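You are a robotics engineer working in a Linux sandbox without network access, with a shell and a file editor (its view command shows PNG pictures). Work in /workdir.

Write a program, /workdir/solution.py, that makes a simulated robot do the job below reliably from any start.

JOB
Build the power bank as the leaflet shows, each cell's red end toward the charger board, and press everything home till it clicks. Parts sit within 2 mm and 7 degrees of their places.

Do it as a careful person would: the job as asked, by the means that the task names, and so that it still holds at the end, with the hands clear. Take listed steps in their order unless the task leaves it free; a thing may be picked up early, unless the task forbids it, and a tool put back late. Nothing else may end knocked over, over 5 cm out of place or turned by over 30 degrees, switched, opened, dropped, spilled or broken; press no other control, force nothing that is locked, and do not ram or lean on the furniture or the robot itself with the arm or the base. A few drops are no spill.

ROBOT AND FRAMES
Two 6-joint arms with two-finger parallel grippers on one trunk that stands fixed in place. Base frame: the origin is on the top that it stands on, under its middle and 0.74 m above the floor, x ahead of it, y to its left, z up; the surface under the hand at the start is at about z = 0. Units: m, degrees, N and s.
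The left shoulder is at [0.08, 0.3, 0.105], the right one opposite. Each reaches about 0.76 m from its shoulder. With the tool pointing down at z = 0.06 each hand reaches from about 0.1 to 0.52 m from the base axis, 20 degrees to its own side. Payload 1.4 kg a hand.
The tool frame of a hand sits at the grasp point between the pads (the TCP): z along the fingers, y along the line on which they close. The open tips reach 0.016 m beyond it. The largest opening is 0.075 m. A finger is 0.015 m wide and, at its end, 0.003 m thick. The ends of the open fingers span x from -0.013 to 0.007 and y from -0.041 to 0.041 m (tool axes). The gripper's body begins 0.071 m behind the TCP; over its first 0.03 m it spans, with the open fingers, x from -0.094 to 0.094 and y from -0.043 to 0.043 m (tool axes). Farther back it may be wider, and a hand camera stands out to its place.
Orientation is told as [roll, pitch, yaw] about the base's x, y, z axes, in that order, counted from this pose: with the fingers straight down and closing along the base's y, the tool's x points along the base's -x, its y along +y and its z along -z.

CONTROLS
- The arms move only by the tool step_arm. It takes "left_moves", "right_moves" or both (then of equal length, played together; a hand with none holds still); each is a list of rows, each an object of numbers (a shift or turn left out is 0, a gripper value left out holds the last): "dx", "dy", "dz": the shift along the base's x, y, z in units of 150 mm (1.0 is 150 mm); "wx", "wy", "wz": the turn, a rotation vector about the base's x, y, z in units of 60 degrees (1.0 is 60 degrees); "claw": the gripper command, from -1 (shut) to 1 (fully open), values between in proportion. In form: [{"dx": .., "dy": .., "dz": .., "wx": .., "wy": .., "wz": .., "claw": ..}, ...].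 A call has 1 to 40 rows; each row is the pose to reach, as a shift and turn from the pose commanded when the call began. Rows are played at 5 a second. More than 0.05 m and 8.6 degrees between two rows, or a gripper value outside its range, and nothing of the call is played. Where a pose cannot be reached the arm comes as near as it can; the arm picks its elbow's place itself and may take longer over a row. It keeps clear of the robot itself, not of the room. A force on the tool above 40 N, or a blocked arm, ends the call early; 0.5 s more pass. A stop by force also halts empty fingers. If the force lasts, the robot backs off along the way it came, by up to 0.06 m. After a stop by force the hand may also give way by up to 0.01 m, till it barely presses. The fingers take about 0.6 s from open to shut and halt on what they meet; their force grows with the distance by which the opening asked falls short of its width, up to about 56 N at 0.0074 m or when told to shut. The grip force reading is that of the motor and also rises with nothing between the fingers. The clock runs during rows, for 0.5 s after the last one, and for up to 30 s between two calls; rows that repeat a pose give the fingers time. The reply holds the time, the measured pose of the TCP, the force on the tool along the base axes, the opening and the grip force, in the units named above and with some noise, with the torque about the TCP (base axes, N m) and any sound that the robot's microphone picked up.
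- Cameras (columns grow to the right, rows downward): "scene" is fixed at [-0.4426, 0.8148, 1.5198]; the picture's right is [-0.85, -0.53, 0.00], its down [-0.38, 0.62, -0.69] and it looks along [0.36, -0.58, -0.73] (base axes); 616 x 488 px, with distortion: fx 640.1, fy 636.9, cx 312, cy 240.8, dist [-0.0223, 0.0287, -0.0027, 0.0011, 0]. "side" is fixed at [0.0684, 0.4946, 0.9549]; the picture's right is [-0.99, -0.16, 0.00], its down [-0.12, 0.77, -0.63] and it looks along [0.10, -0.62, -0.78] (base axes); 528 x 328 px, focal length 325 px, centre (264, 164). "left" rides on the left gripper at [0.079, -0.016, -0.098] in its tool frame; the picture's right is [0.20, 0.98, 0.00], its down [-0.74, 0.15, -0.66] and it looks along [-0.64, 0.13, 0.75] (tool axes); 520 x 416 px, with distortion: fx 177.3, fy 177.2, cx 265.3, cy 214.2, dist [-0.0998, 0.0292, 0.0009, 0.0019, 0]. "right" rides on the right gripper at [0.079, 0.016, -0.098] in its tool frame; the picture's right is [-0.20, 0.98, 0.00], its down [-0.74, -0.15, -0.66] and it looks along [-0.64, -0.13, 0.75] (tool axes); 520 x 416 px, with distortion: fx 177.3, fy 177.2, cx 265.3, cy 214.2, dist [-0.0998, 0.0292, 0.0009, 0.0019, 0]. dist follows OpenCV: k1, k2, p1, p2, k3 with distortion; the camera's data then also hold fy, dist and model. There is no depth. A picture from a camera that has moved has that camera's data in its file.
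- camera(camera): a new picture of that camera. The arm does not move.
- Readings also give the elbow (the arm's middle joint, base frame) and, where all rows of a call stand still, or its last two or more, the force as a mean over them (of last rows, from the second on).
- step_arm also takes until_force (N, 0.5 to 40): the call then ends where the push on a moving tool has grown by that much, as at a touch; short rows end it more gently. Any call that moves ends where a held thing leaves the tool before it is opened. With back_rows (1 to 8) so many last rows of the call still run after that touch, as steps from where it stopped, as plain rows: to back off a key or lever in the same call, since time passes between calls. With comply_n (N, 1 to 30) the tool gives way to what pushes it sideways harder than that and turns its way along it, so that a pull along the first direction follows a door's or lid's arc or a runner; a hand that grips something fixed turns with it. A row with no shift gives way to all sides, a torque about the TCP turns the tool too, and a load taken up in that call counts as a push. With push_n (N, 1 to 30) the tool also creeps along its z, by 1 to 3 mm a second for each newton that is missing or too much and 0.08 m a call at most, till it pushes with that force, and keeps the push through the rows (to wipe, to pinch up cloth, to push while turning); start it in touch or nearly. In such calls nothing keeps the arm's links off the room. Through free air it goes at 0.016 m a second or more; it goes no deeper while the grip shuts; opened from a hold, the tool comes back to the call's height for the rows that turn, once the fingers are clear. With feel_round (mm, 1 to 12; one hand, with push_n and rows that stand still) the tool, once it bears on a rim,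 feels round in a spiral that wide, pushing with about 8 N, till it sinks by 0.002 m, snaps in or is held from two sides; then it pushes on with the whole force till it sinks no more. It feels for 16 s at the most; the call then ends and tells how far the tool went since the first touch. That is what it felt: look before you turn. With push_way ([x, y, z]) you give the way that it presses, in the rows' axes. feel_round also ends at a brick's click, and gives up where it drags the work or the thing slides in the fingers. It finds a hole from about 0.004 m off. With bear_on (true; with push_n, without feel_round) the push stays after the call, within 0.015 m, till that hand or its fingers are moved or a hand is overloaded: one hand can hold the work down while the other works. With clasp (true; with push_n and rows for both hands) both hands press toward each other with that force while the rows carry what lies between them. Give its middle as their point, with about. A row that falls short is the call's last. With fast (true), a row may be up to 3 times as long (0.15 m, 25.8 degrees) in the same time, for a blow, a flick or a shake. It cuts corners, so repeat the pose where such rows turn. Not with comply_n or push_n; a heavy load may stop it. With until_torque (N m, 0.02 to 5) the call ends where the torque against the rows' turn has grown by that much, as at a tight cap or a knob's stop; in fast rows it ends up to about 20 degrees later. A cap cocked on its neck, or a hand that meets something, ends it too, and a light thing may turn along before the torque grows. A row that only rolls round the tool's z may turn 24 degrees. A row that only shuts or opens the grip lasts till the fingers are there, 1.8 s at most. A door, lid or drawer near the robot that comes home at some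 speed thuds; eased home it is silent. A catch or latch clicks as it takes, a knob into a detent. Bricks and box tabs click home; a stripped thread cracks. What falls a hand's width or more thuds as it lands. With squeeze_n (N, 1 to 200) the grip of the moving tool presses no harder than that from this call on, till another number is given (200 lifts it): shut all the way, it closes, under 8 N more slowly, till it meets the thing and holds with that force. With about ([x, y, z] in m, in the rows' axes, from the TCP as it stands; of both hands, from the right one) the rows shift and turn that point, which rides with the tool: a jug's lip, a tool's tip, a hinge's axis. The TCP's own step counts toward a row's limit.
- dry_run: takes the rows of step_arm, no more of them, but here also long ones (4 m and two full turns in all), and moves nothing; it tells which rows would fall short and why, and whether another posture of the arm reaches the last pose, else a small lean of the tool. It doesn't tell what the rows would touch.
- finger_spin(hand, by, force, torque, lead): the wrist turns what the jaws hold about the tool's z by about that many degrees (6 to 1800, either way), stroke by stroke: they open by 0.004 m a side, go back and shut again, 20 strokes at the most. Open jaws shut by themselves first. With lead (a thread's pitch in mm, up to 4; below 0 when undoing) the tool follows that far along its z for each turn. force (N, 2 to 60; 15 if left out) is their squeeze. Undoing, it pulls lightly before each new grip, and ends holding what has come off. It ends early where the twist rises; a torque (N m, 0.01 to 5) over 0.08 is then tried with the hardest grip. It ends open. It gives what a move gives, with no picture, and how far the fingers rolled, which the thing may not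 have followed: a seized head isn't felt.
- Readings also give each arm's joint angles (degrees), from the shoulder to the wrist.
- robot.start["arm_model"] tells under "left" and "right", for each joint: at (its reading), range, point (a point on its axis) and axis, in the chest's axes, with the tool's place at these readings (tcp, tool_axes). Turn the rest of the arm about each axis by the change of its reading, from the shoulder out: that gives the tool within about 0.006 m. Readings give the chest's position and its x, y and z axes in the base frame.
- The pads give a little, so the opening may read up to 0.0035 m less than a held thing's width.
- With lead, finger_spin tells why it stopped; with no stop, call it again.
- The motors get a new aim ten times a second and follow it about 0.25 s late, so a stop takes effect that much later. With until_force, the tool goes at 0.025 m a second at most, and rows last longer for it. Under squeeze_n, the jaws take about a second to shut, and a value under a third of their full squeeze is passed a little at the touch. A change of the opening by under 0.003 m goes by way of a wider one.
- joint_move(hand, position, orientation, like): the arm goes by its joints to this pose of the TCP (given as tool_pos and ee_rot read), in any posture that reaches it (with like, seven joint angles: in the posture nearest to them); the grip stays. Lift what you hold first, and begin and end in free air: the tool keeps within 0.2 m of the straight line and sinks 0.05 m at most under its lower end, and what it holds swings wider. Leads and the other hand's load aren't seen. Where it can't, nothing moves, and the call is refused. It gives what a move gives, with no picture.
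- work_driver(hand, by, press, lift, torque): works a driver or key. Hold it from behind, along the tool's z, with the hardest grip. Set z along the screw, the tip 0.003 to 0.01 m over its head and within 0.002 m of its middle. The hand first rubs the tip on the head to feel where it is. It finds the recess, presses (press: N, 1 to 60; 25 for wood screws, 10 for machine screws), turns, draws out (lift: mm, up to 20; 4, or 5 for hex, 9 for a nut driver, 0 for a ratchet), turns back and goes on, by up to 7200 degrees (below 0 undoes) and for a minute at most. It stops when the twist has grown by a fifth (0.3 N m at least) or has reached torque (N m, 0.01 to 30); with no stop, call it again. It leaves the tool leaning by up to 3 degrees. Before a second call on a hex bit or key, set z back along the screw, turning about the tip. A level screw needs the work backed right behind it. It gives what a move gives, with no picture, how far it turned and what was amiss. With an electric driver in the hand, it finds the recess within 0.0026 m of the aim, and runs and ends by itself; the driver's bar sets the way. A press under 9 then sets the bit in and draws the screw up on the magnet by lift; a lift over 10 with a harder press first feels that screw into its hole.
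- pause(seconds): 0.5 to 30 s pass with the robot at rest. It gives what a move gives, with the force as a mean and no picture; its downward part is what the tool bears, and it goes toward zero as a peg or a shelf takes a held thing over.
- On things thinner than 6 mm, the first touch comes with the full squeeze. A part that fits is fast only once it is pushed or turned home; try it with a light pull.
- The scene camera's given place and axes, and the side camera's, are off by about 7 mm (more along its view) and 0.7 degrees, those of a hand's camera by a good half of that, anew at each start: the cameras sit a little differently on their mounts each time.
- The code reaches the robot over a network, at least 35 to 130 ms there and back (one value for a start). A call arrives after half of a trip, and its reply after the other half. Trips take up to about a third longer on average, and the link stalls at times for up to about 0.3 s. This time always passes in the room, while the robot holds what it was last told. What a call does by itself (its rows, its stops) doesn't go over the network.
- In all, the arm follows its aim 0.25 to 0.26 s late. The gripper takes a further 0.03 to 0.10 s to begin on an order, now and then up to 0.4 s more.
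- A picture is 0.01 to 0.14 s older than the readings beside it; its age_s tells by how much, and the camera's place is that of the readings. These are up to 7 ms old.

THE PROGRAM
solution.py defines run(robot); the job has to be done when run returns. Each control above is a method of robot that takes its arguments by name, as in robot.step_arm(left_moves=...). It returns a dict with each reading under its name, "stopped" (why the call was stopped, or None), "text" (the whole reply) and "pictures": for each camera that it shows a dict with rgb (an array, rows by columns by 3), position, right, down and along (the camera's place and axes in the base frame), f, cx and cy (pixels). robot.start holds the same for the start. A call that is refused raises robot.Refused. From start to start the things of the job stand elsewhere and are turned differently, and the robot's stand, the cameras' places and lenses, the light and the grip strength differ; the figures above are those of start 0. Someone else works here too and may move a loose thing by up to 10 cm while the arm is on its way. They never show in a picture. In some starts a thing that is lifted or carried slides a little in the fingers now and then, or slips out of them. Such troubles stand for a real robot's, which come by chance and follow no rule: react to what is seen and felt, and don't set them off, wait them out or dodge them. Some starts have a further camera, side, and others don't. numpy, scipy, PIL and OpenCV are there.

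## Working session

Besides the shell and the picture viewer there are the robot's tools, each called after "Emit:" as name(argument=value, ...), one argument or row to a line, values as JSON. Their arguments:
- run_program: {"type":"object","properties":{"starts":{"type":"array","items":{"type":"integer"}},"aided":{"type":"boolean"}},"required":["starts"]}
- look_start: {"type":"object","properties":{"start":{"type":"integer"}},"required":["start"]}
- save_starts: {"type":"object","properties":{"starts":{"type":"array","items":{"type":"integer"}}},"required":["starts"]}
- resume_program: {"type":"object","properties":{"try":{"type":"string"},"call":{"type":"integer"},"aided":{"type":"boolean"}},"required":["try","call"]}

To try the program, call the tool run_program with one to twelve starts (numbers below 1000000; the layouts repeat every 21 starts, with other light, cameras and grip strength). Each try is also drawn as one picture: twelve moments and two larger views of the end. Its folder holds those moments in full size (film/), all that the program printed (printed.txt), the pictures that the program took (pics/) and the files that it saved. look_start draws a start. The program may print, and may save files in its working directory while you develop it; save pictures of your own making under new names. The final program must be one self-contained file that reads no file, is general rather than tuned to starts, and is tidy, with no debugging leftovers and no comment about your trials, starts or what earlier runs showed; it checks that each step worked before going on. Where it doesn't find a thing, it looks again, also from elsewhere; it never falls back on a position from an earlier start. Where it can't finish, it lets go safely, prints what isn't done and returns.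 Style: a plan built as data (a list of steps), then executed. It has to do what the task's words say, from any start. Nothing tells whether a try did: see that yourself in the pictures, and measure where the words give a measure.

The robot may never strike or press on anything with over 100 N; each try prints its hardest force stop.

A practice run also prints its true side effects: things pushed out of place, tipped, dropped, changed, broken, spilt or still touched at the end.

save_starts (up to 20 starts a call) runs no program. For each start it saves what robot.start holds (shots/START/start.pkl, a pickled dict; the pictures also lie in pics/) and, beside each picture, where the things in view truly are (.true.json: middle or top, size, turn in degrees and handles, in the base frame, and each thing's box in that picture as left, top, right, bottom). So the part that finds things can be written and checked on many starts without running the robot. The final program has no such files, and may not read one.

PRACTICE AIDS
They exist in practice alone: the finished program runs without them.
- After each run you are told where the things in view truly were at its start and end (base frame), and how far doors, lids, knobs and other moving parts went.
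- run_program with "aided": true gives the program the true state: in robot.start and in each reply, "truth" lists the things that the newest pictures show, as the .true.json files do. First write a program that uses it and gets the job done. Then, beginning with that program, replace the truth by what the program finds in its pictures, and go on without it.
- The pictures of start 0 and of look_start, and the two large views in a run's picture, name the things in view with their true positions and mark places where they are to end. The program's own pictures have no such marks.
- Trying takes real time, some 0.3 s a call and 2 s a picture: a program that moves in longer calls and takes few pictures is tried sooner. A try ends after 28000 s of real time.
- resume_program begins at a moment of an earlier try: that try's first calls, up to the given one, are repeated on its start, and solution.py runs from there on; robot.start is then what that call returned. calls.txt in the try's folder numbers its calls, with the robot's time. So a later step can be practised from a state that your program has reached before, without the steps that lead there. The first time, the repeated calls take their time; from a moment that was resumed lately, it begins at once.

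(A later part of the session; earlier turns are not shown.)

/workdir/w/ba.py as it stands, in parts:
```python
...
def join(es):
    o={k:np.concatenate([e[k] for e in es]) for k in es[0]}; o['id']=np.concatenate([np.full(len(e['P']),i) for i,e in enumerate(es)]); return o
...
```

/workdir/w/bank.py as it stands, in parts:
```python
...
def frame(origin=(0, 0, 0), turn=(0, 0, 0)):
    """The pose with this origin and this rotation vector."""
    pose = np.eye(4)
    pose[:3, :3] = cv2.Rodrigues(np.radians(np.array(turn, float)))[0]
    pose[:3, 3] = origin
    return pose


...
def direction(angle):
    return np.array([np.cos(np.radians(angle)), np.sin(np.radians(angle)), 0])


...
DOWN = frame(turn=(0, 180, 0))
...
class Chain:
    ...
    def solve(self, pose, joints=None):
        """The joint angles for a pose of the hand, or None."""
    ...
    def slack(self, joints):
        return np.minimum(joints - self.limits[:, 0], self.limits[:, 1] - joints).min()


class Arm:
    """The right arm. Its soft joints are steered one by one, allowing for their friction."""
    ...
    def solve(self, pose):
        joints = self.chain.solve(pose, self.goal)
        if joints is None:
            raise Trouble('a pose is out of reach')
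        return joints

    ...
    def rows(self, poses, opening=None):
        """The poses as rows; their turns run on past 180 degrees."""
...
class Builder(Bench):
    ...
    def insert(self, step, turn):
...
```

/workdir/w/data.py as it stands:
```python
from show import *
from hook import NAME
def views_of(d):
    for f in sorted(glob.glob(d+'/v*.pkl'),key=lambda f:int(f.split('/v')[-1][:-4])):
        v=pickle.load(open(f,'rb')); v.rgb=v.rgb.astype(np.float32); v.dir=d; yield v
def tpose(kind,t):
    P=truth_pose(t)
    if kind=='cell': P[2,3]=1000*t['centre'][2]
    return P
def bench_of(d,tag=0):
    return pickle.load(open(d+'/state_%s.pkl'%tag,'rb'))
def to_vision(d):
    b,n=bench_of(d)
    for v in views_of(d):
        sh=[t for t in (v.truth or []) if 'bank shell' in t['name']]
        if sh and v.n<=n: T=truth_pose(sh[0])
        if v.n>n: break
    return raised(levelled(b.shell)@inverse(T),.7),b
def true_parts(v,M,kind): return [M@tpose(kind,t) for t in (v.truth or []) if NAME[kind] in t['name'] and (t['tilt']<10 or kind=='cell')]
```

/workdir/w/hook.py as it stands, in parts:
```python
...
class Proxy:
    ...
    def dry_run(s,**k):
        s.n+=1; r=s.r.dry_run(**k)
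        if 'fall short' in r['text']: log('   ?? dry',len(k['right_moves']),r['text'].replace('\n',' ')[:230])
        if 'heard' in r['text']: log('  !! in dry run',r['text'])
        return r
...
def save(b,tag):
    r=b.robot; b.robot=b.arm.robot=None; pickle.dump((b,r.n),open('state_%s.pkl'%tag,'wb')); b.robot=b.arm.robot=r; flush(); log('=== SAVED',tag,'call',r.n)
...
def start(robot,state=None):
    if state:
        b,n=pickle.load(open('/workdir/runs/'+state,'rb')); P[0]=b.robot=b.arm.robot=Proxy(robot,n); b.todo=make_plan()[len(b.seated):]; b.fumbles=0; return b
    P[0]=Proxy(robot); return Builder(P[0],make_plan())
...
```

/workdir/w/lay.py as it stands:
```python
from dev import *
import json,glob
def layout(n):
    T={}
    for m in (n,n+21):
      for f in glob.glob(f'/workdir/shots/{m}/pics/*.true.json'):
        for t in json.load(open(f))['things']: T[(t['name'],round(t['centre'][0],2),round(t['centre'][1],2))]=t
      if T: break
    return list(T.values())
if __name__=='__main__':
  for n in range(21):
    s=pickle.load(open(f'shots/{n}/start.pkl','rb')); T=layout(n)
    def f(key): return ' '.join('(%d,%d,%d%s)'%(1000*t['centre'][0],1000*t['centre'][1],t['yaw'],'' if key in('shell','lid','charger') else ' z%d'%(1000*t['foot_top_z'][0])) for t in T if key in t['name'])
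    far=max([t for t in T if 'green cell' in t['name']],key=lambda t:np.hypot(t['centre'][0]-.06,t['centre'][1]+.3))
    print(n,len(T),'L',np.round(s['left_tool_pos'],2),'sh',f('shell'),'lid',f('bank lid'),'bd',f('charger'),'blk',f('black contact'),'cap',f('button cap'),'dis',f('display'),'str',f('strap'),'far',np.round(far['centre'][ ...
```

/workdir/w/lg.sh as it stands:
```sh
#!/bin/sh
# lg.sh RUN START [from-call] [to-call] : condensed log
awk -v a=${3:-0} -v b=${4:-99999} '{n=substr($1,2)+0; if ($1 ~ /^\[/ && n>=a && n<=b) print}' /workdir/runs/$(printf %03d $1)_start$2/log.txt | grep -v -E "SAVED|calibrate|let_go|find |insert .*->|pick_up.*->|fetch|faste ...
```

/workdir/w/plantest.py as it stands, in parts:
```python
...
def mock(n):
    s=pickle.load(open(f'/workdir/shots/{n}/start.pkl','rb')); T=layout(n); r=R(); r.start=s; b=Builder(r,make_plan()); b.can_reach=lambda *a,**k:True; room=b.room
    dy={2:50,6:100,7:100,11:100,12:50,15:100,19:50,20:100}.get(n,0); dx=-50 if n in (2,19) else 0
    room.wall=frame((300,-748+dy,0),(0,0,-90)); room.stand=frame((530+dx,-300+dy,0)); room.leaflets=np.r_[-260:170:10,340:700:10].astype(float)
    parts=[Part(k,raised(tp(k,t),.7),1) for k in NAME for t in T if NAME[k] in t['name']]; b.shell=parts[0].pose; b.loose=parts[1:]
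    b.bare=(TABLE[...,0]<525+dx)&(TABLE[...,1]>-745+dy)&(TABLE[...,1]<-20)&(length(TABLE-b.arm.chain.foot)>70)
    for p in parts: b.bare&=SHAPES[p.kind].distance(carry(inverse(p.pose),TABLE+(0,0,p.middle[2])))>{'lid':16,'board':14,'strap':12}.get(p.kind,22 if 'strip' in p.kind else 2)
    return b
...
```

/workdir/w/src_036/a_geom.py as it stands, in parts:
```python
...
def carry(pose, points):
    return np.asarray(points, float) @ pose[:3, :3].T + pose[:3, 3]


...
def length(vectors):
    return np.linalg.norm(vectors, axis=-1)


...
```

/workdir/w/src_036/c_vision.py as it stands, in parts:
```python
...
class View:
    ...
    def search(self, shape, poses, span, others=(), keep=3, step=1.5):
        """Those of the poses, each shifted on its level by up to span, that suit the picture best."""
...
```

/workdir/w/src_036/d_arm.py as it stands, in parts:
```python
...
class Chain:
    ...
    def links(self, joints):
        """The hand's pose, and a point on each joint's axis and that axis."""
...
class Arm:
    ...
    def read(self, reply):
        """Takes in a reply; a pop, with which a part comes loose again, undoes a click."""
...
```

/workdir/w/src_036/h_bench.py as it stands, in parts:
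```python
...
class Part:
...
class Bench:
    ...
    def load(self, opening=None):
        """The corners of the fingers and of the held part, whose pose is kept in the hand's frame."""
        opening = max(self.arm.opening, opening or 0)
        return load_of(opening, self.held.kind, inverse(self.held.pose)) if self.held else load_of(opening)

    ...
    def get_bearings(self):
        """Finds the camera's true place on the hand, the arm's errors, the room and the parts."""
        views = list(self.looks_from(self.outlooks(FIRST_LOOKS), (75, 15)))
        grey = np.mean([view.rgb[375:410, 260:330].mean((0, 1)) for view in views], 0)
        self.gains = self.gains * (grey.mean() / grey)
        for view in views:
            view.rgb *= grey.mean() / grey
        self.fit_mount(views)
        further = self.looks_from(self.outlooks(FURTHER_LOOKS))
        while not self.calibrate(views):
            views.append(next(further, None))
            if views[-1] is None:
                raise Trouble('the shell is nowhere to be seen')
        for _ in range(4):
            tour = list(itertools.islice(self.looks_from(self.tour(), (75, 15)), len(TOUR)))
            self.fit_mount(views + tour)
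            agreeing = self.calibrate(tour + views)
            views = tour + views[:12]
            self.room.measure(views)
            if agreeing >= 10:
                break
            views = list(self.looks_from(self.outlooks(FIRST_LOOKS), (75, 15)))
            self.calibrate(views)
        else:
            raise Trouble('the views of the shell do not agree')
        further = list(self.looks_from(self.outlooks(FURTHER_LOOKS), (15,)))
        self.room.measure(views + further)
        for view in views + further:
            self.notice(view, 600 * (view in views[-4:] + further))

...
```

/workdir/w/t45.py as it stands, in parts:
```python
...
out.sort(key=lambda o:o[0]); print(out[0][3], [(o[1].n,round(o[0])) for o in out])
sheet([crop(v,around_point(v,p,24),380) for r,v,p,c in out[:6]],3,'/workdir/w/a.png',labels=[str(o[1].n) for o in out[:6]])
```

```bash
cd /workdir; cp solution.py w/sol_explore.py; cat > solution.py <<'E'
import sys; sys.path.insert(0,'/workdir/w')
from bank import *
import pickle,re,time
def run(robot):
    arm=Arm(robot); ch=arm.told; rng=np.random.default_rng(int(abs(robot.start['right_tool_pos'][2])*1e7)%100000+int(time.time())%1000); out=[]; t=time.time()
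    while time.time()-t<600:
        b=rng.uniform(-115,125); z=rng.choice([5,10,20,30,45,70,110]); yaw=rng.uniform(-125,125); d=rng.uniform(0,360); tl=rng.choice([0,0,12,24,35,40])*rng.uniform(.8,1); op=rng.choice([8,28,75])
        def pose(r,b=b,z=z,k=1): return frame(ch.foot+r*direction(b)+(0,0,z),(0,0,b+k*yaw))@frame(turn=k*tl*direction(d))@DOWN
        J=[];q=None
        for p in [pose(280,b/2,120,.5),pose(280,b,max(z,60))]+[pose(r) for r in range(270,40,-6)][:38]:
            q=ch.solve(p,q)
            if q is None or ch.slack(q)<1.5: break
            J.append(q)
        if len(J)<8: continue
        r=robot.dry_run(right_moves=arm.rows(map(arm.tool,J),op))
        out.append((J,op,r['text'],(b,z,yaw,d,tl)))
    pickle.dump(out,open('dry.pkl','wb')); print(len(out))
E
```

```text
(no output)
```

Emit:
run_program(
  starts=[2,19],
  aided=true,
)

```text
start 2: the program ran to its end; ended at 140 s after 1292 calls; force stops 0; side effects: none; picture: runs/037_start2/film.png
truly, at the start (base frame, m): white bank shell middle [0.247, -0.271, 0.012], turned -89.0 degrees; red contact strip middle [0.253, -0.044, 0.014], turned 1.0 degrees; yellow contact strip middle [0.299, -0.043, 0.014], turned 1.0 degrees; black contact strip middle [0.345, -0.043, 0.014], turned 1.0 degrees; charger board middle [0.166, -0.021, 0.018], turned -89.0 degrees; level display middle [0.415, -0.142, 0.008], turned 178.0 degrees; blue button cap middle [0.082, -0.074, 0.008], turned 166.0 degrees; round green cell middle [0.118, -0.192, 0.009], turned -61.0 degrees; round green cell middle [0.214, -0.45, 0.015], turned -151.0 degrees; round green cell middle [0.496, -0.564, 0.009], turned -113.0 degrees; round green cell middle [0.28, -0.455, 0.014], turned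 -91.0 degrees; round green cell middle [0.215, -0.631, 0.009], turned -155.0 degrees; round green cell middle [0.076, -0.574, 0.009], turned -35.0 degrees; orange cell strap middle [0.286, -0.564, 0.013], turned -87.0 degrees; blue bank lid middle [0.361, -0.284, 0.019], turned -91.0 degrees; teal back cover middle [0.37, 0.29, 0.018], turned -90.0 degrees
truly, at the end (base frame, m): white bank shell middle [0.247, -0.271, 0.012], turned -89.0 degrees; red contact strip middle [0.253, -0.044, 0.014], turned 1.0 degrees; yellow contact strip middle [0.299, -0.043, 0.014], turned 1.0 degrees; black contact strip middle [0.345, -0.043, 0.014], turned 1.0 degrees; charger board middle [0.166, -0.021, 0.018], turned -89.0 degrees; level display middle [0.415, -0.142, 0.008], turned 178.0 degrees; blue button cap middle [0.082, -0.074, 0.008], turned 166.0 degrees; round green cell middle [0.118, -0.192, 0.009], turned -61.0 degrees; round green cell middle [0.214, -0.45, 0.015], turned -151.0 degrees; round green cell middle [0.496, -0.564, 0.009], turned -113.0 degrees; round green cell middle [0.28, -0.455, 0.014], turned -91.0 degrees; round green cell middle [0.215, -0.631, 0.009], turned -155.0 degrees; round green cell middle [0.076, -0.574, 0.009], turned -35.0 degrees; orange cell strap middle [0.286, -0.564, 0.013], turned -87.0 degrees; blue bank lid middle [0.361, -0.284, 0.019], turned -91.0 degrees; teal back cover middle [0.37, 0.29, 0.018], turned -90.0 degrees
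1292

start 19: the program ran to its end; ended at 155 s after 1316 calls; force stops 0; side effects: none; picture: runs/037_start19/film.png
truly, at the start (base frame, m): white bank shell middle [0.222, -0.244, 0.012], turned -88.0 degrees; red contact strip middle [0.293, -0.054, 0.014], turned -6.0 degrees; yellow contact strip middle [0.339, -0.058, 0.014], turned -6.0 degrees; black contact strip middle [0.384, -0.063, 0.014], turned -6.0 degrees; charger board middle [0.21, -0.02, 0.018], turned -96.0 degrees; level display middle [0.165, -0.368, 0.008], turned -84.0 degrees; blue button cap middle [0.126, -0.204, 0.008], turned 29.0 degrees; round green cell middle [0.059, -0.506, 0.009], turned -58.0 degrees; round green cell middle [0.283, -0.629, 0.009], turned -140.0 degrees; round green cell middle [0.386, -0.43, 0.016], turned 44.0 degrees; round green cell middle [0.422, -0.619, 0.009], turned 147.0 degrees; round green cell middle [0.125, -0.627, 0.009], turned -32.0 degrees; round green cell middle [0.427, -0.183, 0.009], turned -102.0 degrees; orange cell strap middle [0.315, -0.566, 0.013], turned -90.0 degrees; blue bank lid middle [0.345, -0.267, 0.019], turned -96.0 degrees; teal back cover middle [0.37, 0.29, 0.018], turned -90.0 degrees
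truly, at the end (base frame, m): white bank shell middle [0.222, -0.244, 0.012], turned -88.0 degrees; red contact strip middle [0.293, -0.054, 0.014], turned -6.0 degrees; yellow contact strip middle [0.339, -0.058, 0.014], turned -6.0 degrees; black contact strip middle [0.384, -0.063, 0.014], turned -6.0 degrees; charger board middle [0.21, -0.02, 0.018], turned -96.0 degrees; level display middle [0.165, -0.368, 0.008], turned -84.0 degrees; blue button cap middle [0.126, -0.204, 0.008], turned 29.0 degrees; round green cell middle [0.059, -0.506, 0.009], turned -58.0 degrees; round green cell middle [0.283, -0.629, 0.009], turned -140.0 degrees; round green cell middle [0.386, -0.43, 0.016], turned 44.0 degrees; round green cell middle [0.422, -0.619, 0.009], turned 147.0 degrees; round green cell middle [0.125, -0.627, 0.009], turned -32.0 degrees; round green cell middle [0.427, -0.183, 0.009], turned -102.0 degrees; orange cell strap middle [0.315, -0.566, 0.013], turned -90.0 degrees; blue bank lid middle [0.345, -0.267, 0.019], turned -96.0 degrees; teal back cover middle [0.37, 0.29, 0.018], turned -90.0 degrees
1316
```

```bash
cd /workdir/w; cp sol_explore.py ../solution.py; cat > t46.py <<'E'
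from plantest import *
import re,collections
b=mock(2); ch=b.arm.told; b.room.chain=ch
D=[x for f in glob.glob('/workdir/runs/037_start*/dry.pkl') for x in pickle.load(open(f,'rb'))]
S=[];why=collections.Counter()
for J,op,text,par in D:
    m=re.search(r'fall short: row ([\d, ]+).*?\(row \d+: ([^;]*); short by ([\d.]+) m and ([\d.]+)',text)
    if not m: S.append((J[-1],None,op,par)); why['ok' if 'fall short' not in text else text[:90]]+=1; continue
    k=int(m.group(1).split(',')[0])-1; why[m.group(2)]+=1
    if 'body' in m.group(2) and k>=3: S.append((J[k-1],J[k],op,par))
    elif 'body' in m.group(2): why['early']+=1
if __name__=='__main__':
    print(why); pickle.dump(S,open('/tmp/S.pkl','wb'))
    R=np.array([(par[0],par[1],par[2],par[4],length((ch.pose(a)[:3,3]-ch.foot)[:2]),op,z is not None) for a,z,op,par in S])
    up=R[(R[:,3]==0)&(R[:,6]==1)]
    for lo in range(-115,125,20):
        r=up[(up[:,0]>=lo)&(up[:,0]<lo+20)&(up[:,1]<=30)]; r=r[np.argsort(r[:,2])]
        print(lo,' '.join('%d:%d'%(x[2],x[4]) for x in r[::max(1,len(r)//14)]))
    print(ch.limits.T, ch.points.round(), ch.foot)
E
python t46.py
```

```text
Counter({"the arm would meet the robot's body": 2442, 'early': 442, 'ok': 166})
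-115 -118:167 -112:161 -90:155 -79:155 -67:149 -53:125 -42:125 -41:95 -21:119 -7:149 3:161 23:161 38:137 50:149 64:161 80:155 111:173 124:185
-95 -120:167 -98:161 -83:155 -80:161 -66:155 -53:149 -35:131 -19:119 -9:143 1:161 25:161 48:137 80:161 88:167 115:167
-75 -122:155 -110:167 -79:149 -65:149 -32:131 -15:131 15:161 28:155 41:131 58:125 63:137 64:125 82:137 99:137 110:161 116:161 119:161
-55 -122:155 -107:149 -92:149 -61:137 -42:137 -37:125 -33:113 1:161 9:161 12:167 30:155 42:125 50:113 68:125 82:131 96:137 101:131 118:149
-35 -119:149 -110:137 -99:131 -90:131 -57:119 -38:101 -19:107 -13:125 -4:149 9:161 22:155 37:137 63:125 67:125 94:131 114:143 119:149
-15 -124:161 -106:137 -101:137 -91:131 -85:131 -80:131 -75:131 -51:107 -32:89 -2:161 15:161 34:149 52:113 70:125 76:131 88:131 98:131 111:143 121:155
5 -124:155 -103:137 -87:131 -72:125 -61:119 -44:101 -27:89 -7:155 9:161 33:149 42:125 52:113 75:131 86:131 103:131
25 -116:149 -108:137 -81:131 -77:131 -53:113 -39:95 -24:89 -8:137 -2:155 0:161 12:167 24:155 65:125 80:131 98:131 116:149
45 -104:137 -92:131 -82:143 -71:125 -51:113 -40:95 -32:95 -28:95 -21:101 -3:149 17:161 42:131 56:149 65:143 89:161 105:173
65 -123:167 -114:167 -107:167 -93:161 -89:161 -87:161 -66:143 -52:119 -46:119 -31:95 -25:101 -8:149 5:167 35:257 46:149 61:155 88:155 102:161
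85 
105 
[[-148.  -88.    2.  -88.    2. -118.]
 [ 173.  118.  175.   88.  178.  118.]] [[  60. -300.   64.]
 [  80. -300.  105.]
 [ 194. -299.  344.]
 [ 445. -297.  364.]
 [ 483. -297.  290.]
 [ 443. -297.  255.]] [  60.3 -300.     0. ]
```

View /workdir/shots/22/pics/000_scene.png

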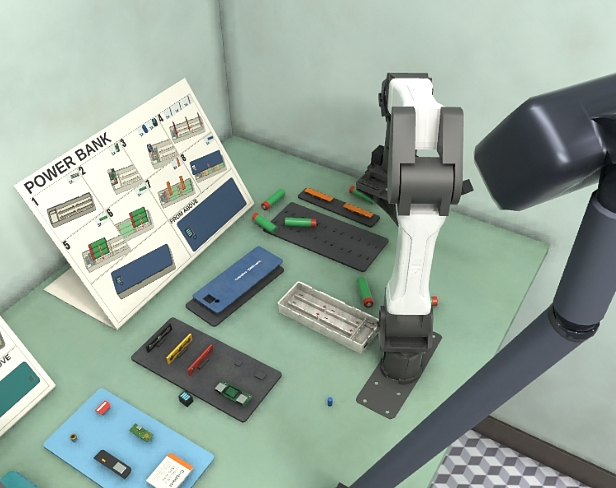

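```bash
cd /workdir/w; cat > t47.py <<'E'
from plantest import *
from scipy.optimize import least_squares
b=mock(2); ch=b.arm.told; S=[s for s in pickle.load(open('/tmp/S.pkl','rb')) if s[1] is not None]
L=[ch.links((a+z)/2) for a,z,_,_ in S]; H=np.array([l[0] for l in L]); PT=np.array([l[1] for l in L]); OP=np.array([s[2] for s in S],float); par=np.array([s[3] for s in S])
foot=ch.foot
def seg(p,a,b):
    d=(b-a)[:,None]; s=np.clip(((p-a[:,None])*d).sum(-1)/(d*d).sum(-1),0,1); return length(p-a[:,None]-s[...,None]*d)
def parts(x,H=H,PT=PT,OP=OP):
    B=x[9:].reshape(-1,4); bx,by,bz,cr,chh,ur,mr,fr,cx=x[:9]
    loc=np.broadcast_to(B[:,:3],(len(H),)+B[:,:3].shape)
    fing=np.array([[(xx,s*(o/2+3),0) for xx in (-7,7) for s in (-1,1)] for o in OP])
    p=np.einsum('nij,nkj->nki',H[:,:3,:3],np.concatenate([loc,fing],1))+H[:,None,:3,3]; r=np.r_[B[:,3],[fr]*4]
    q=p-foot
    plate=length(np.maximum(np.stack([np.abs(q[...,0]-cx)-bx,np.abs(q[...,1])-by,q[...,2]-bz],-1),0))
    col=length(np.stack([q[...,0],q[...,1],np.maximum(q[...,2]-chh,0)],-1))-cr
    up=seg(p,PT[:,1],PT[:,2])-ur
    mast=length(p[...,:2])-mr
    return np.stack([plate,col,up,mast],1)-r
def gap(x): return parts(x).min((1,2))
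x0=np.r_[36,100,20,35,70,27,62,10,0, np.array([(77,16,-100,30),(-17,36,-80,40),(-17,-36,-80,40),(-15,45,-55,25),(-15,-45,-55,25),(-45,0,-110,30)]).ravel()]
if __name__=='__main__':
  best=None
  for trial in range(6):
    xs=x0+np.random.default_rng(trial).normal(0,4*(trial>0),len(x0)); xs[2]=[20,5,40,65,20,50][trial]
    r=least_squares(lambda x:np.r_[gap(x),(x-x0)*.03],xs,loss='soft_l1',f_scale=3,max_nfev=60)
    g=gap(r.x); print(trial,round(r.cost),np.percentile(g,[1,5,25,50,75,95,99]).round(1),r.x[:9].round())
    if best is None or r.cost<best.cost: best=r
  x=best.x; print(x[9:].reshape(-1,4).round()); P=parts(x); k=P.reshape(len(P),-1).argmin(1); print(np.bincount(k,minlength=P[0].size).reshape(P.shape[1:]))
  g=gap(x); print('worst lenient'); 
  for i in np.argsort(-g)[:10]: print(g[i].round(),par[i].round(),H[i][:3,3].round(),OP[i])
  np.save('/tmp/x.npy',x)
E
time python t47.py
```

```text
0 3647 [-7.7 -3.3 -0.  -0.   0.1  4.3 12.2] [127. 249.  45.  35.  70.  54.  26.  -0.  52.]
1 346 [-1.4 -0.1  0.   0.   0.   0.   2.3] [143. 256.  73.  35.  70.  47.  22.  -0.  45.]
2 26 [-0. -0. -0. -0. -0. -0.  0.] [ 85. 196. 156.  35.  70.  25.  39.   0.  45.]
3 8672 [-12.9  -7.5  -1.7  -0.1   2.    5.1   9. ] [ 45. 115.  68.  35.  70.  54.  27.  -0.   0.]
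4 53 [-0. -0. -0. -0. -0. -0. -0.] [100. 193. 157.  35.  70.  34.  38.   0.  49.]
5 10549 [-12.8  -7.8  -2.1  -0.1   2.1   6.1  13.1] [ 52. 117.  68.  35.  70.  56.  31.  -1.  -2.]
[[  76.   36. -100.   -0.]
 [ -57.   39.  -61.    0.]
 [ -81.  -50.  -86.    0.]
 [   5.   55.  -61.    0.]
 [   7.  -44.  -28.    0.]
 [ -28.  -37. -204.    0.]]
[[ 52 739 544  46  17   2 468  72  28  25]
 [  0   0   0   0   0   0   0   0   0   0]
 [  1   0   0   0   0   0   0   0   0   0]
 [  3   2   1   0   0   0   0   0   0   0]]
worst lenient
1.0 [  89.   30. -105.  200.   19.] [ 65. -45.  30.] 8.0
1.0 [ 82.  10. -88. 181.  11.] [ 99. -36.  10.] 75.0
0.0 [  8. 110.  -3. 269.  29.] [ 206. -279.  110.] 28.0
0.0 [ 82.  70.  29. 284.   0.] [ 94. -53.  70.] 75.0
0.0 [ 74.  20.  11. 155.  29.] [132. -55.  20.] 28.0
0.0 [ 10.  20. -20. 282.  33.] [ 240. -267.   20.] 8.0
0.0 [  3.  20.   2. 289.  32.] [ 273. -289.   20.] 28.0
0.0 [  9.  10.   3. 173.   0.] [ 217. -276.   10.] 75.0
0.0 [-15.  20.  13.  81.   0.] [ 214. -341.   20.] 28.0
0.0 [-22.   5.  19. 177.  22.] [ 219. -363.    5.] 8.0
real	1m32.845s
user	1m58.900s
sys	0m0.088s
```

```bash
cd /workdir/w; python - <<'E'
s=open('t47.py').read()
s=s.replace("plate=length(np.maximum(np.stack([np.abs(q[...,0]-cx)-bx,np.abs(q[...,1])-by,q[...,2]-bz],-1),0))","d=np.stack([np.abs(q[...,0]-cx)-bx,np.abs(q[...,1])-by,q[...,2]-bz],-1); plate=length(np.maximum(d,0))+np.minimum(d.max(-1),0)")
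s=s.replace("range(6)","range(4)").replace("[20,5,40,65,20,50]","[20,65,40,90]").replace("(x-x0)*.03","(x-x0)*.05")
open('t47.py','w').write(s)
E
time python t47.py
```

```text
0 11992 [-12.3  -7.8  -2.9   0.1   2.6   7.   13.1] [ 69. 139.  93.  35.  70.  83.  62. -44.   1.]
1 11230 [-11.   -7.4  -2.9   0.1   2.6   6.5  10.5] [  7.  75.  50.  24. 109.  15.  -6.  -2.   1.]
2 14879 [-12.8  -8.2  -3.1   0.    2.8  10.2  18.3] [  7.  76.  43.  10.  81.  12. -12.  35.   0.]
3 11217 [-10.5  -7.4  -2.9   0.1   2.7   6.6  11.2] [ 7. 76. 50.  8. 70. 15. -7.  6.  1.]
[[  84.   20. -134.   46.]
 [ -22.   29.  -76.   71.]
 [ -20.  -37.  -77.   64.]
 [   2.   41.  -22.   40.]
 [   3.  -40.  -19.   39.]
 [ -63.    0. -203.   78.]]
[[ 12 140 155 127 178   0   0   0   0   0]
 [  0   0   0   0   0   0   0   0   0   0]
 [530 307 377  68  84   9   0   0   0   0]
 [  3   1   0   0   0   9   0   0   0   0]]
worst lenient
32.0 [ -33.   20. -123.   26.   20.] [ 224. -407.   20.] 75.0
28.0 [ 76.   5.  35. 359.   0.] [122. -52.   5.] 28.0
27.0 [ 63.  10. 116. 172.  23.] [162. -99.  10.] 28.0
24.0 [ -62.    5. -120.  357.   11.] [ 154. -478.    5.] 28.0
22.0 [ 63.  10. 115. 177.  32.] [166. -95.  10.] 75.0
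19.0 [   1.   30. -124.  116.    0.] [ 219. -298.   30.] 28.0
17.0 [-108.    5.  106.  200.   36.] [  -8. -514.    5.] 75.0
14.0 [   9.   45. -124.  215.    0.] [ 211. -277.   45.] 8.0
14.0 [-32.  10. 122. 194.   0.] [ 191. -380.   10.] 28.0
13.0 [ 28.  20. 124. 336.  10.] [ 185. -235.   20.] 28.0
real	1m6.186s
user	1m19.297s
sys	0m0.148s
```

```bash
cd /workdir; for s in 21 29 30; do echo == $s; grep -E "measure" runs/036_start$s/log.txt | tail -1 | cut -c1-200; grep -A18 "get_bearings" runs/036_start$s/log.txt | grep -v "^\[" | tr -s ' ' | tr '\n' ';' | sed 's/ t[0-9.]*)//g; s/@P(/ /g; s/\.[0-9],/,/g' | cut -c1-700; echo; done; sh w/lg.sh 36 29 625 640 | head -8; cat > w/t48.py <<'E'
from data import *
ims=[]
for d,tag in (('036_start21',0),('036_start29',11),('036_start30',0),('036_start27',0)):
    b,n=bench_of('/workdir/runs/'+d,tag); img=np.repeat(b.bare.T[::-1,:,None]*np.uint8(200),3,2); img=cv2.resize(img,None,fx=2.5,fy=2.5,interpolation=0)
    px=lambda p:np.c_[(p[:,0]+62)/2,(97-p[:,1])/2].astype(np.int32)
    for p in b.loose+[Part('shell',b.shell)]: cv2.polylines(img,[cv2.convexHull(px(carry(p.pose,SHAPES[p.kind].corners)))],True,(0,0,255),1)
    for q in px(carry(b.room.stand,[(0,y,0) for y in b.room.leaflets])): cv2.circle(img,tuple(q.tolist()),2,(255,0,0),-1)
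    ims.append(img)
cv2.imwrite('/workdir/w/a.png',np.hstack(ims))
E
cd w; python t48.py
```

```text
== 21
[110 110s]  measure [23]  -> None P(60.0,-752.1,0.0 h-90.0 t0.0)P(484.0,-300.1,0.0 h0.0 t0.0)[(140, 580)]
 cell 193,-312,6.6 h144.8 0.72; cell 256,-406,10.4 h147.5 0.52; cell 177,-383,8.1 h141.6 0.60; cell 493,-624,8.2 h10.9 0.40; strap 189,-627,10.3 h91.4 0.62; cell 370,-474,11.9 h109.4 0.86; strap 288,-624,9.7 h91.6 0.55; lid 380,-313,16.3 h-88.1 0.90; red strip 333,-132,14.1 h-179.4 0.61; yellow strip 381,-130,-0.7 h-179.5 0.87; board 246,-107,15.2 h-89.3 0.35; display 136,-168,4.1 h-162.7 0.88; black strip 430,-129,3.8 h-179.2 0.49; cell 263,-267,8.9 h-77.9 0.56;

== 29
[73 60s]  measure [23]  -> None P(52.1,-747.8,0.0 h-91.0 t0.0)P(511.8,-307.8,0.0 h-1.0 t0.0)[(220, 350)]
 cell 300,-454,14.4 h84.0 0.54; cell 156,-466,8.0 h-9.1 0.60; cell 498,-543,11.9 h108.6 0.48; cell 355,-495,12.5 h-91.6 0.86; cell 268,-536,14.6 h-51.5 0.74; strap 306,-646,11.2 h-101.7 0.60; strap 208,-624,12.2 h-101.4 0.50; cell 479,-460,10.9 h-90.3 0.55; lid 422,-315,17.3 h-90.1 0.99; yellow strip 334,-82,5.2 h177.7 0.59; black strip 379,-87,7.8 h177.6 0.84; board 202,-54,16.7 h-92.5 0.81; red strip 289,-81,1.3 h177.7 0.62; cap 333,-271,-0.8 h161.4 0.60; display 207,-215,3.4 h-99.1 0.82;

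== 30
[2261 4778s] MISHAP stopped in row 5 (right hand): the held thing left the tool; the commanded pose is now the measured one
 display 115,-333,-2.6 h107.2 0.25; cell 235,-418,3.0 h-158.1 0.67; cell 262,-384,9.3 h22.9 0.55; cell 106,-454,5.7 h20.1 0.77; lid 403,-345,16.5 h-88.9 1.01; red strip 336,-128,14.9 h-179.4 0.65; yellow strip 384,-126,2.2 h-179.5 0.70; board 249,-103,16.7 h-89.7 0.38; black strip 430,-126,6.8 h-179.7 0.61; cap 343,-50,-1.2 h40.2 0.57; cell 238,-230,9.7 h-11.7 0.61;

625 press right cell (0 0 9) 7 -> True 
626 STATE right cell
626 choose_shell left cell 
633 fused cell way(1.00,2) (v629 v633) -> (1.78 Fit(P(500.1,-549.4,9.8 h106.2 t0.0) s0.84 v1.00)) 
633 locate Fit(P(500.1,-549.4,9.8 h106.2 t0.0) s0.84 v1.00) EST (-171.3,-305.1,8.3) y32 t0 TRUE (-170.3,-303.4,9.0) y31 t115 foot-3
639 fused cell way(1.00,2) (v636 v639) -> (1.89 Fit(P(499.7,-545.9,9.9 h106.5 t0.0) s0.96 v1.00)) 
639 locate Fit(P(499.7,-545.9,9.9 h106.5 t0.0) s0.96 v1.00) EST (-168.0,-303.8,8.5) y32 t0 TRUE (-170.3,-303.4,9.0) y31 t115 foot-3
```

View /workdir/w/a.png

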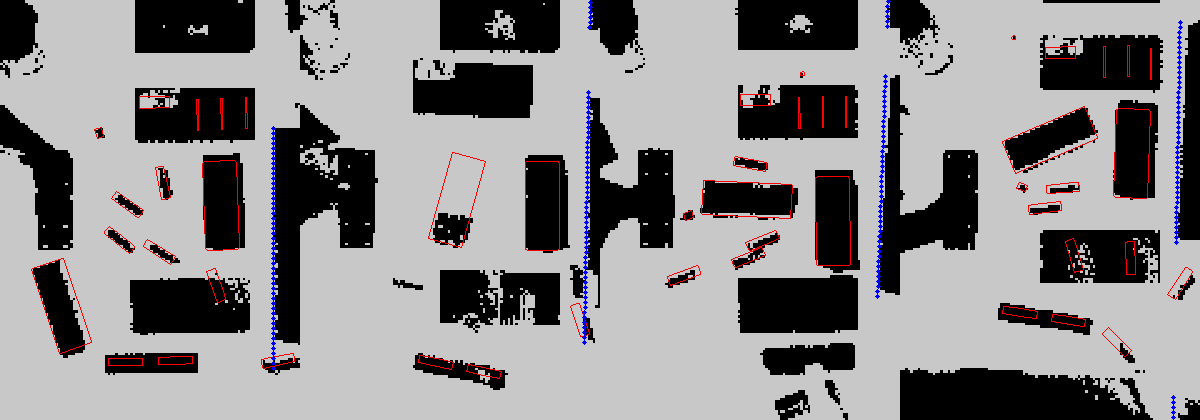

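```bash
cd /workdir
Z=0 sh w/lg.sh 36 37 362 396 | cut -c1-150; echo; Z=0 sh w/lg.sh 36 28 535 549 | cut -c1-150; echo; for s in 22 24 26 27 28 29 32 33 37; do grep "STATE button cap" runs/036_start$s/log.txt | sed -E 's/.*(cap\(.*\)).*/\1/' | tr '\n' ' '; grep "STATE display" runs/036_start$s/log.txt | grep -oE 'cap\([^)]*\)'; done
```

```text
363 sight_held v363 True s0.87 v0.48) held P(1.5,-0.0,15.0 h-90.0 t0.2) EST (69.2,0.6,37.2) y-158 t0 TRUE (68.1,-1.1,37.0) y-159 t2 foot28
365 sight_held v365 True s0.90 v0.48) held P(1.6,-0.0,15.0 h-90.0 t0.3) EST (69.7,-0.2,36.3) y-158 t0 TRUE (69.8,-0.2,36.0) y-158 t2 foot27
370 glide P(296.6,-202.7,26.8 h150.3 t0.1) err [-0.02 0.34 0.94] F [-0.3 -0.3 -1. ]
371 sight_held v371 True s1.00 v0.17) held P(1.5,-0.0,14.9 h-90.0 t0.4) EST (85.1,0.1,20.5) y180 t0 TRUE (84.2,-1.3,20.0) y179 t1 foot12
372 grip 7.00 6.3
374 seems_placed black strip -> True 
381 push 8 err [-1.3 -1.52 -1.9] F [-0.3 -0.9 4.6]
382 push 12 err [-11.39 -6.35 -11.55] F [ 0.5 -0.3 0.3]
384 press black strip (-5 20 17) 3 -> False 
387 find_shell 
396 fused black strip way(1.00,2) (v390 v393 v396) -> (1.96 Fit(P(294.7,-202.3,5.2 h60.2 t0.2) s0.98 v0.73)) 
396 fused black strip way(0.97,2) (v390 v393 v396) -> (1.90 Fit(P(294.7,-202.3,5.2 h60.2 t0.2) s0.98 v0.73)) 
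396 fused black strip way(0.97,2) (v390 v393 v396) -> (2.21 Fit(P(301.1,-191.9,7.3 h-123.9 t90.0) s0.92 v0.42)) 
396 fused black strip way(0.90,2) (v390 v393 v396) -> (1.78 Fit(P(294.7,-202.2,5.2 h60.2 t0.7) s0.98 v0.73)) 
396 locate Fit(P(301.1,-191.9,7.3 h-123.9 t90.0) s0.92 v0.42) EST (87.4,-0.1,7.6) y-13 t90 TRUE (84.2,-1.3,12.0) y-180 t0 foot4
396 examine black strip 
396 choose_shell black strip 

535 sight_held v535 True s1.00 v0.28) held P(3.3,0.0,8.5 h-90.0 t23.8) EST (84.5,0.0,29.2) y-180 t0 TRUE (82.1,-0.1,28.0) y-180 t0 foot19
536 grip 7.00 7.2
538 seems_placed black strip -> True 
543 push 4 err [-2.6 -0.91 -1.21] F [ 0.4 -0.2 0.5]
544 push 8 err [-4.58 -4.41 -6.56] F [ 0.3 1.2 -0.5]
546 glide P(229.4,-129.7,37.5 h-91.2 t12.0) err [ 0.13 -0.64 0.96] F [-1.7 -0.1 -1.1]
546 press black strip (-5 20 17) 3 -> False 
549 find_shell 

cap(-68,-12,22 y23 t0) cap(-68,-12,22 y23 t0)
cap(-67,-12,20 y115 t0) cap(-67,-12,20 y115 t0)
cap(-69,-12,20 y145 t0) cap(-68,-12,20 y144 t0)
cap(-68,-12,20 y116 t0) cap(-68,-11,20 y115 t0)
cap(-68,-11,20 y19 t0) cap(-68,-11,20 y19 t0)
cap(-67,-12,22 y-44 t0) cap(-68,-12,22 y-44 t0)
cap(-68,-12,20 y10 t0) cap(-68,-11,20 y10 t0)
cap(-67,-12,22 y-133 t0) cap(-67,-11,22 y-134 t0)
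cap(-67,-11,20 y-130 t0) cap(-68,-13,20 y-129 t0)
```

```bash
cd /workdir; ls; wc -l src/*.py
```

```text
pics
runs
shots
solution.py
src
start0
w
  127 src/a_geom.py
  250 src/b_shapes.py
  256 src/c_vision.py
  216 src/d_arm.py
  131 src/e_kit.py
  113 src/f_room.py
  136 src/g_grips.py
  350 src/h_bench.py
  380 src/i_work.py
   48 src/j_plan.py
 2007 total
```

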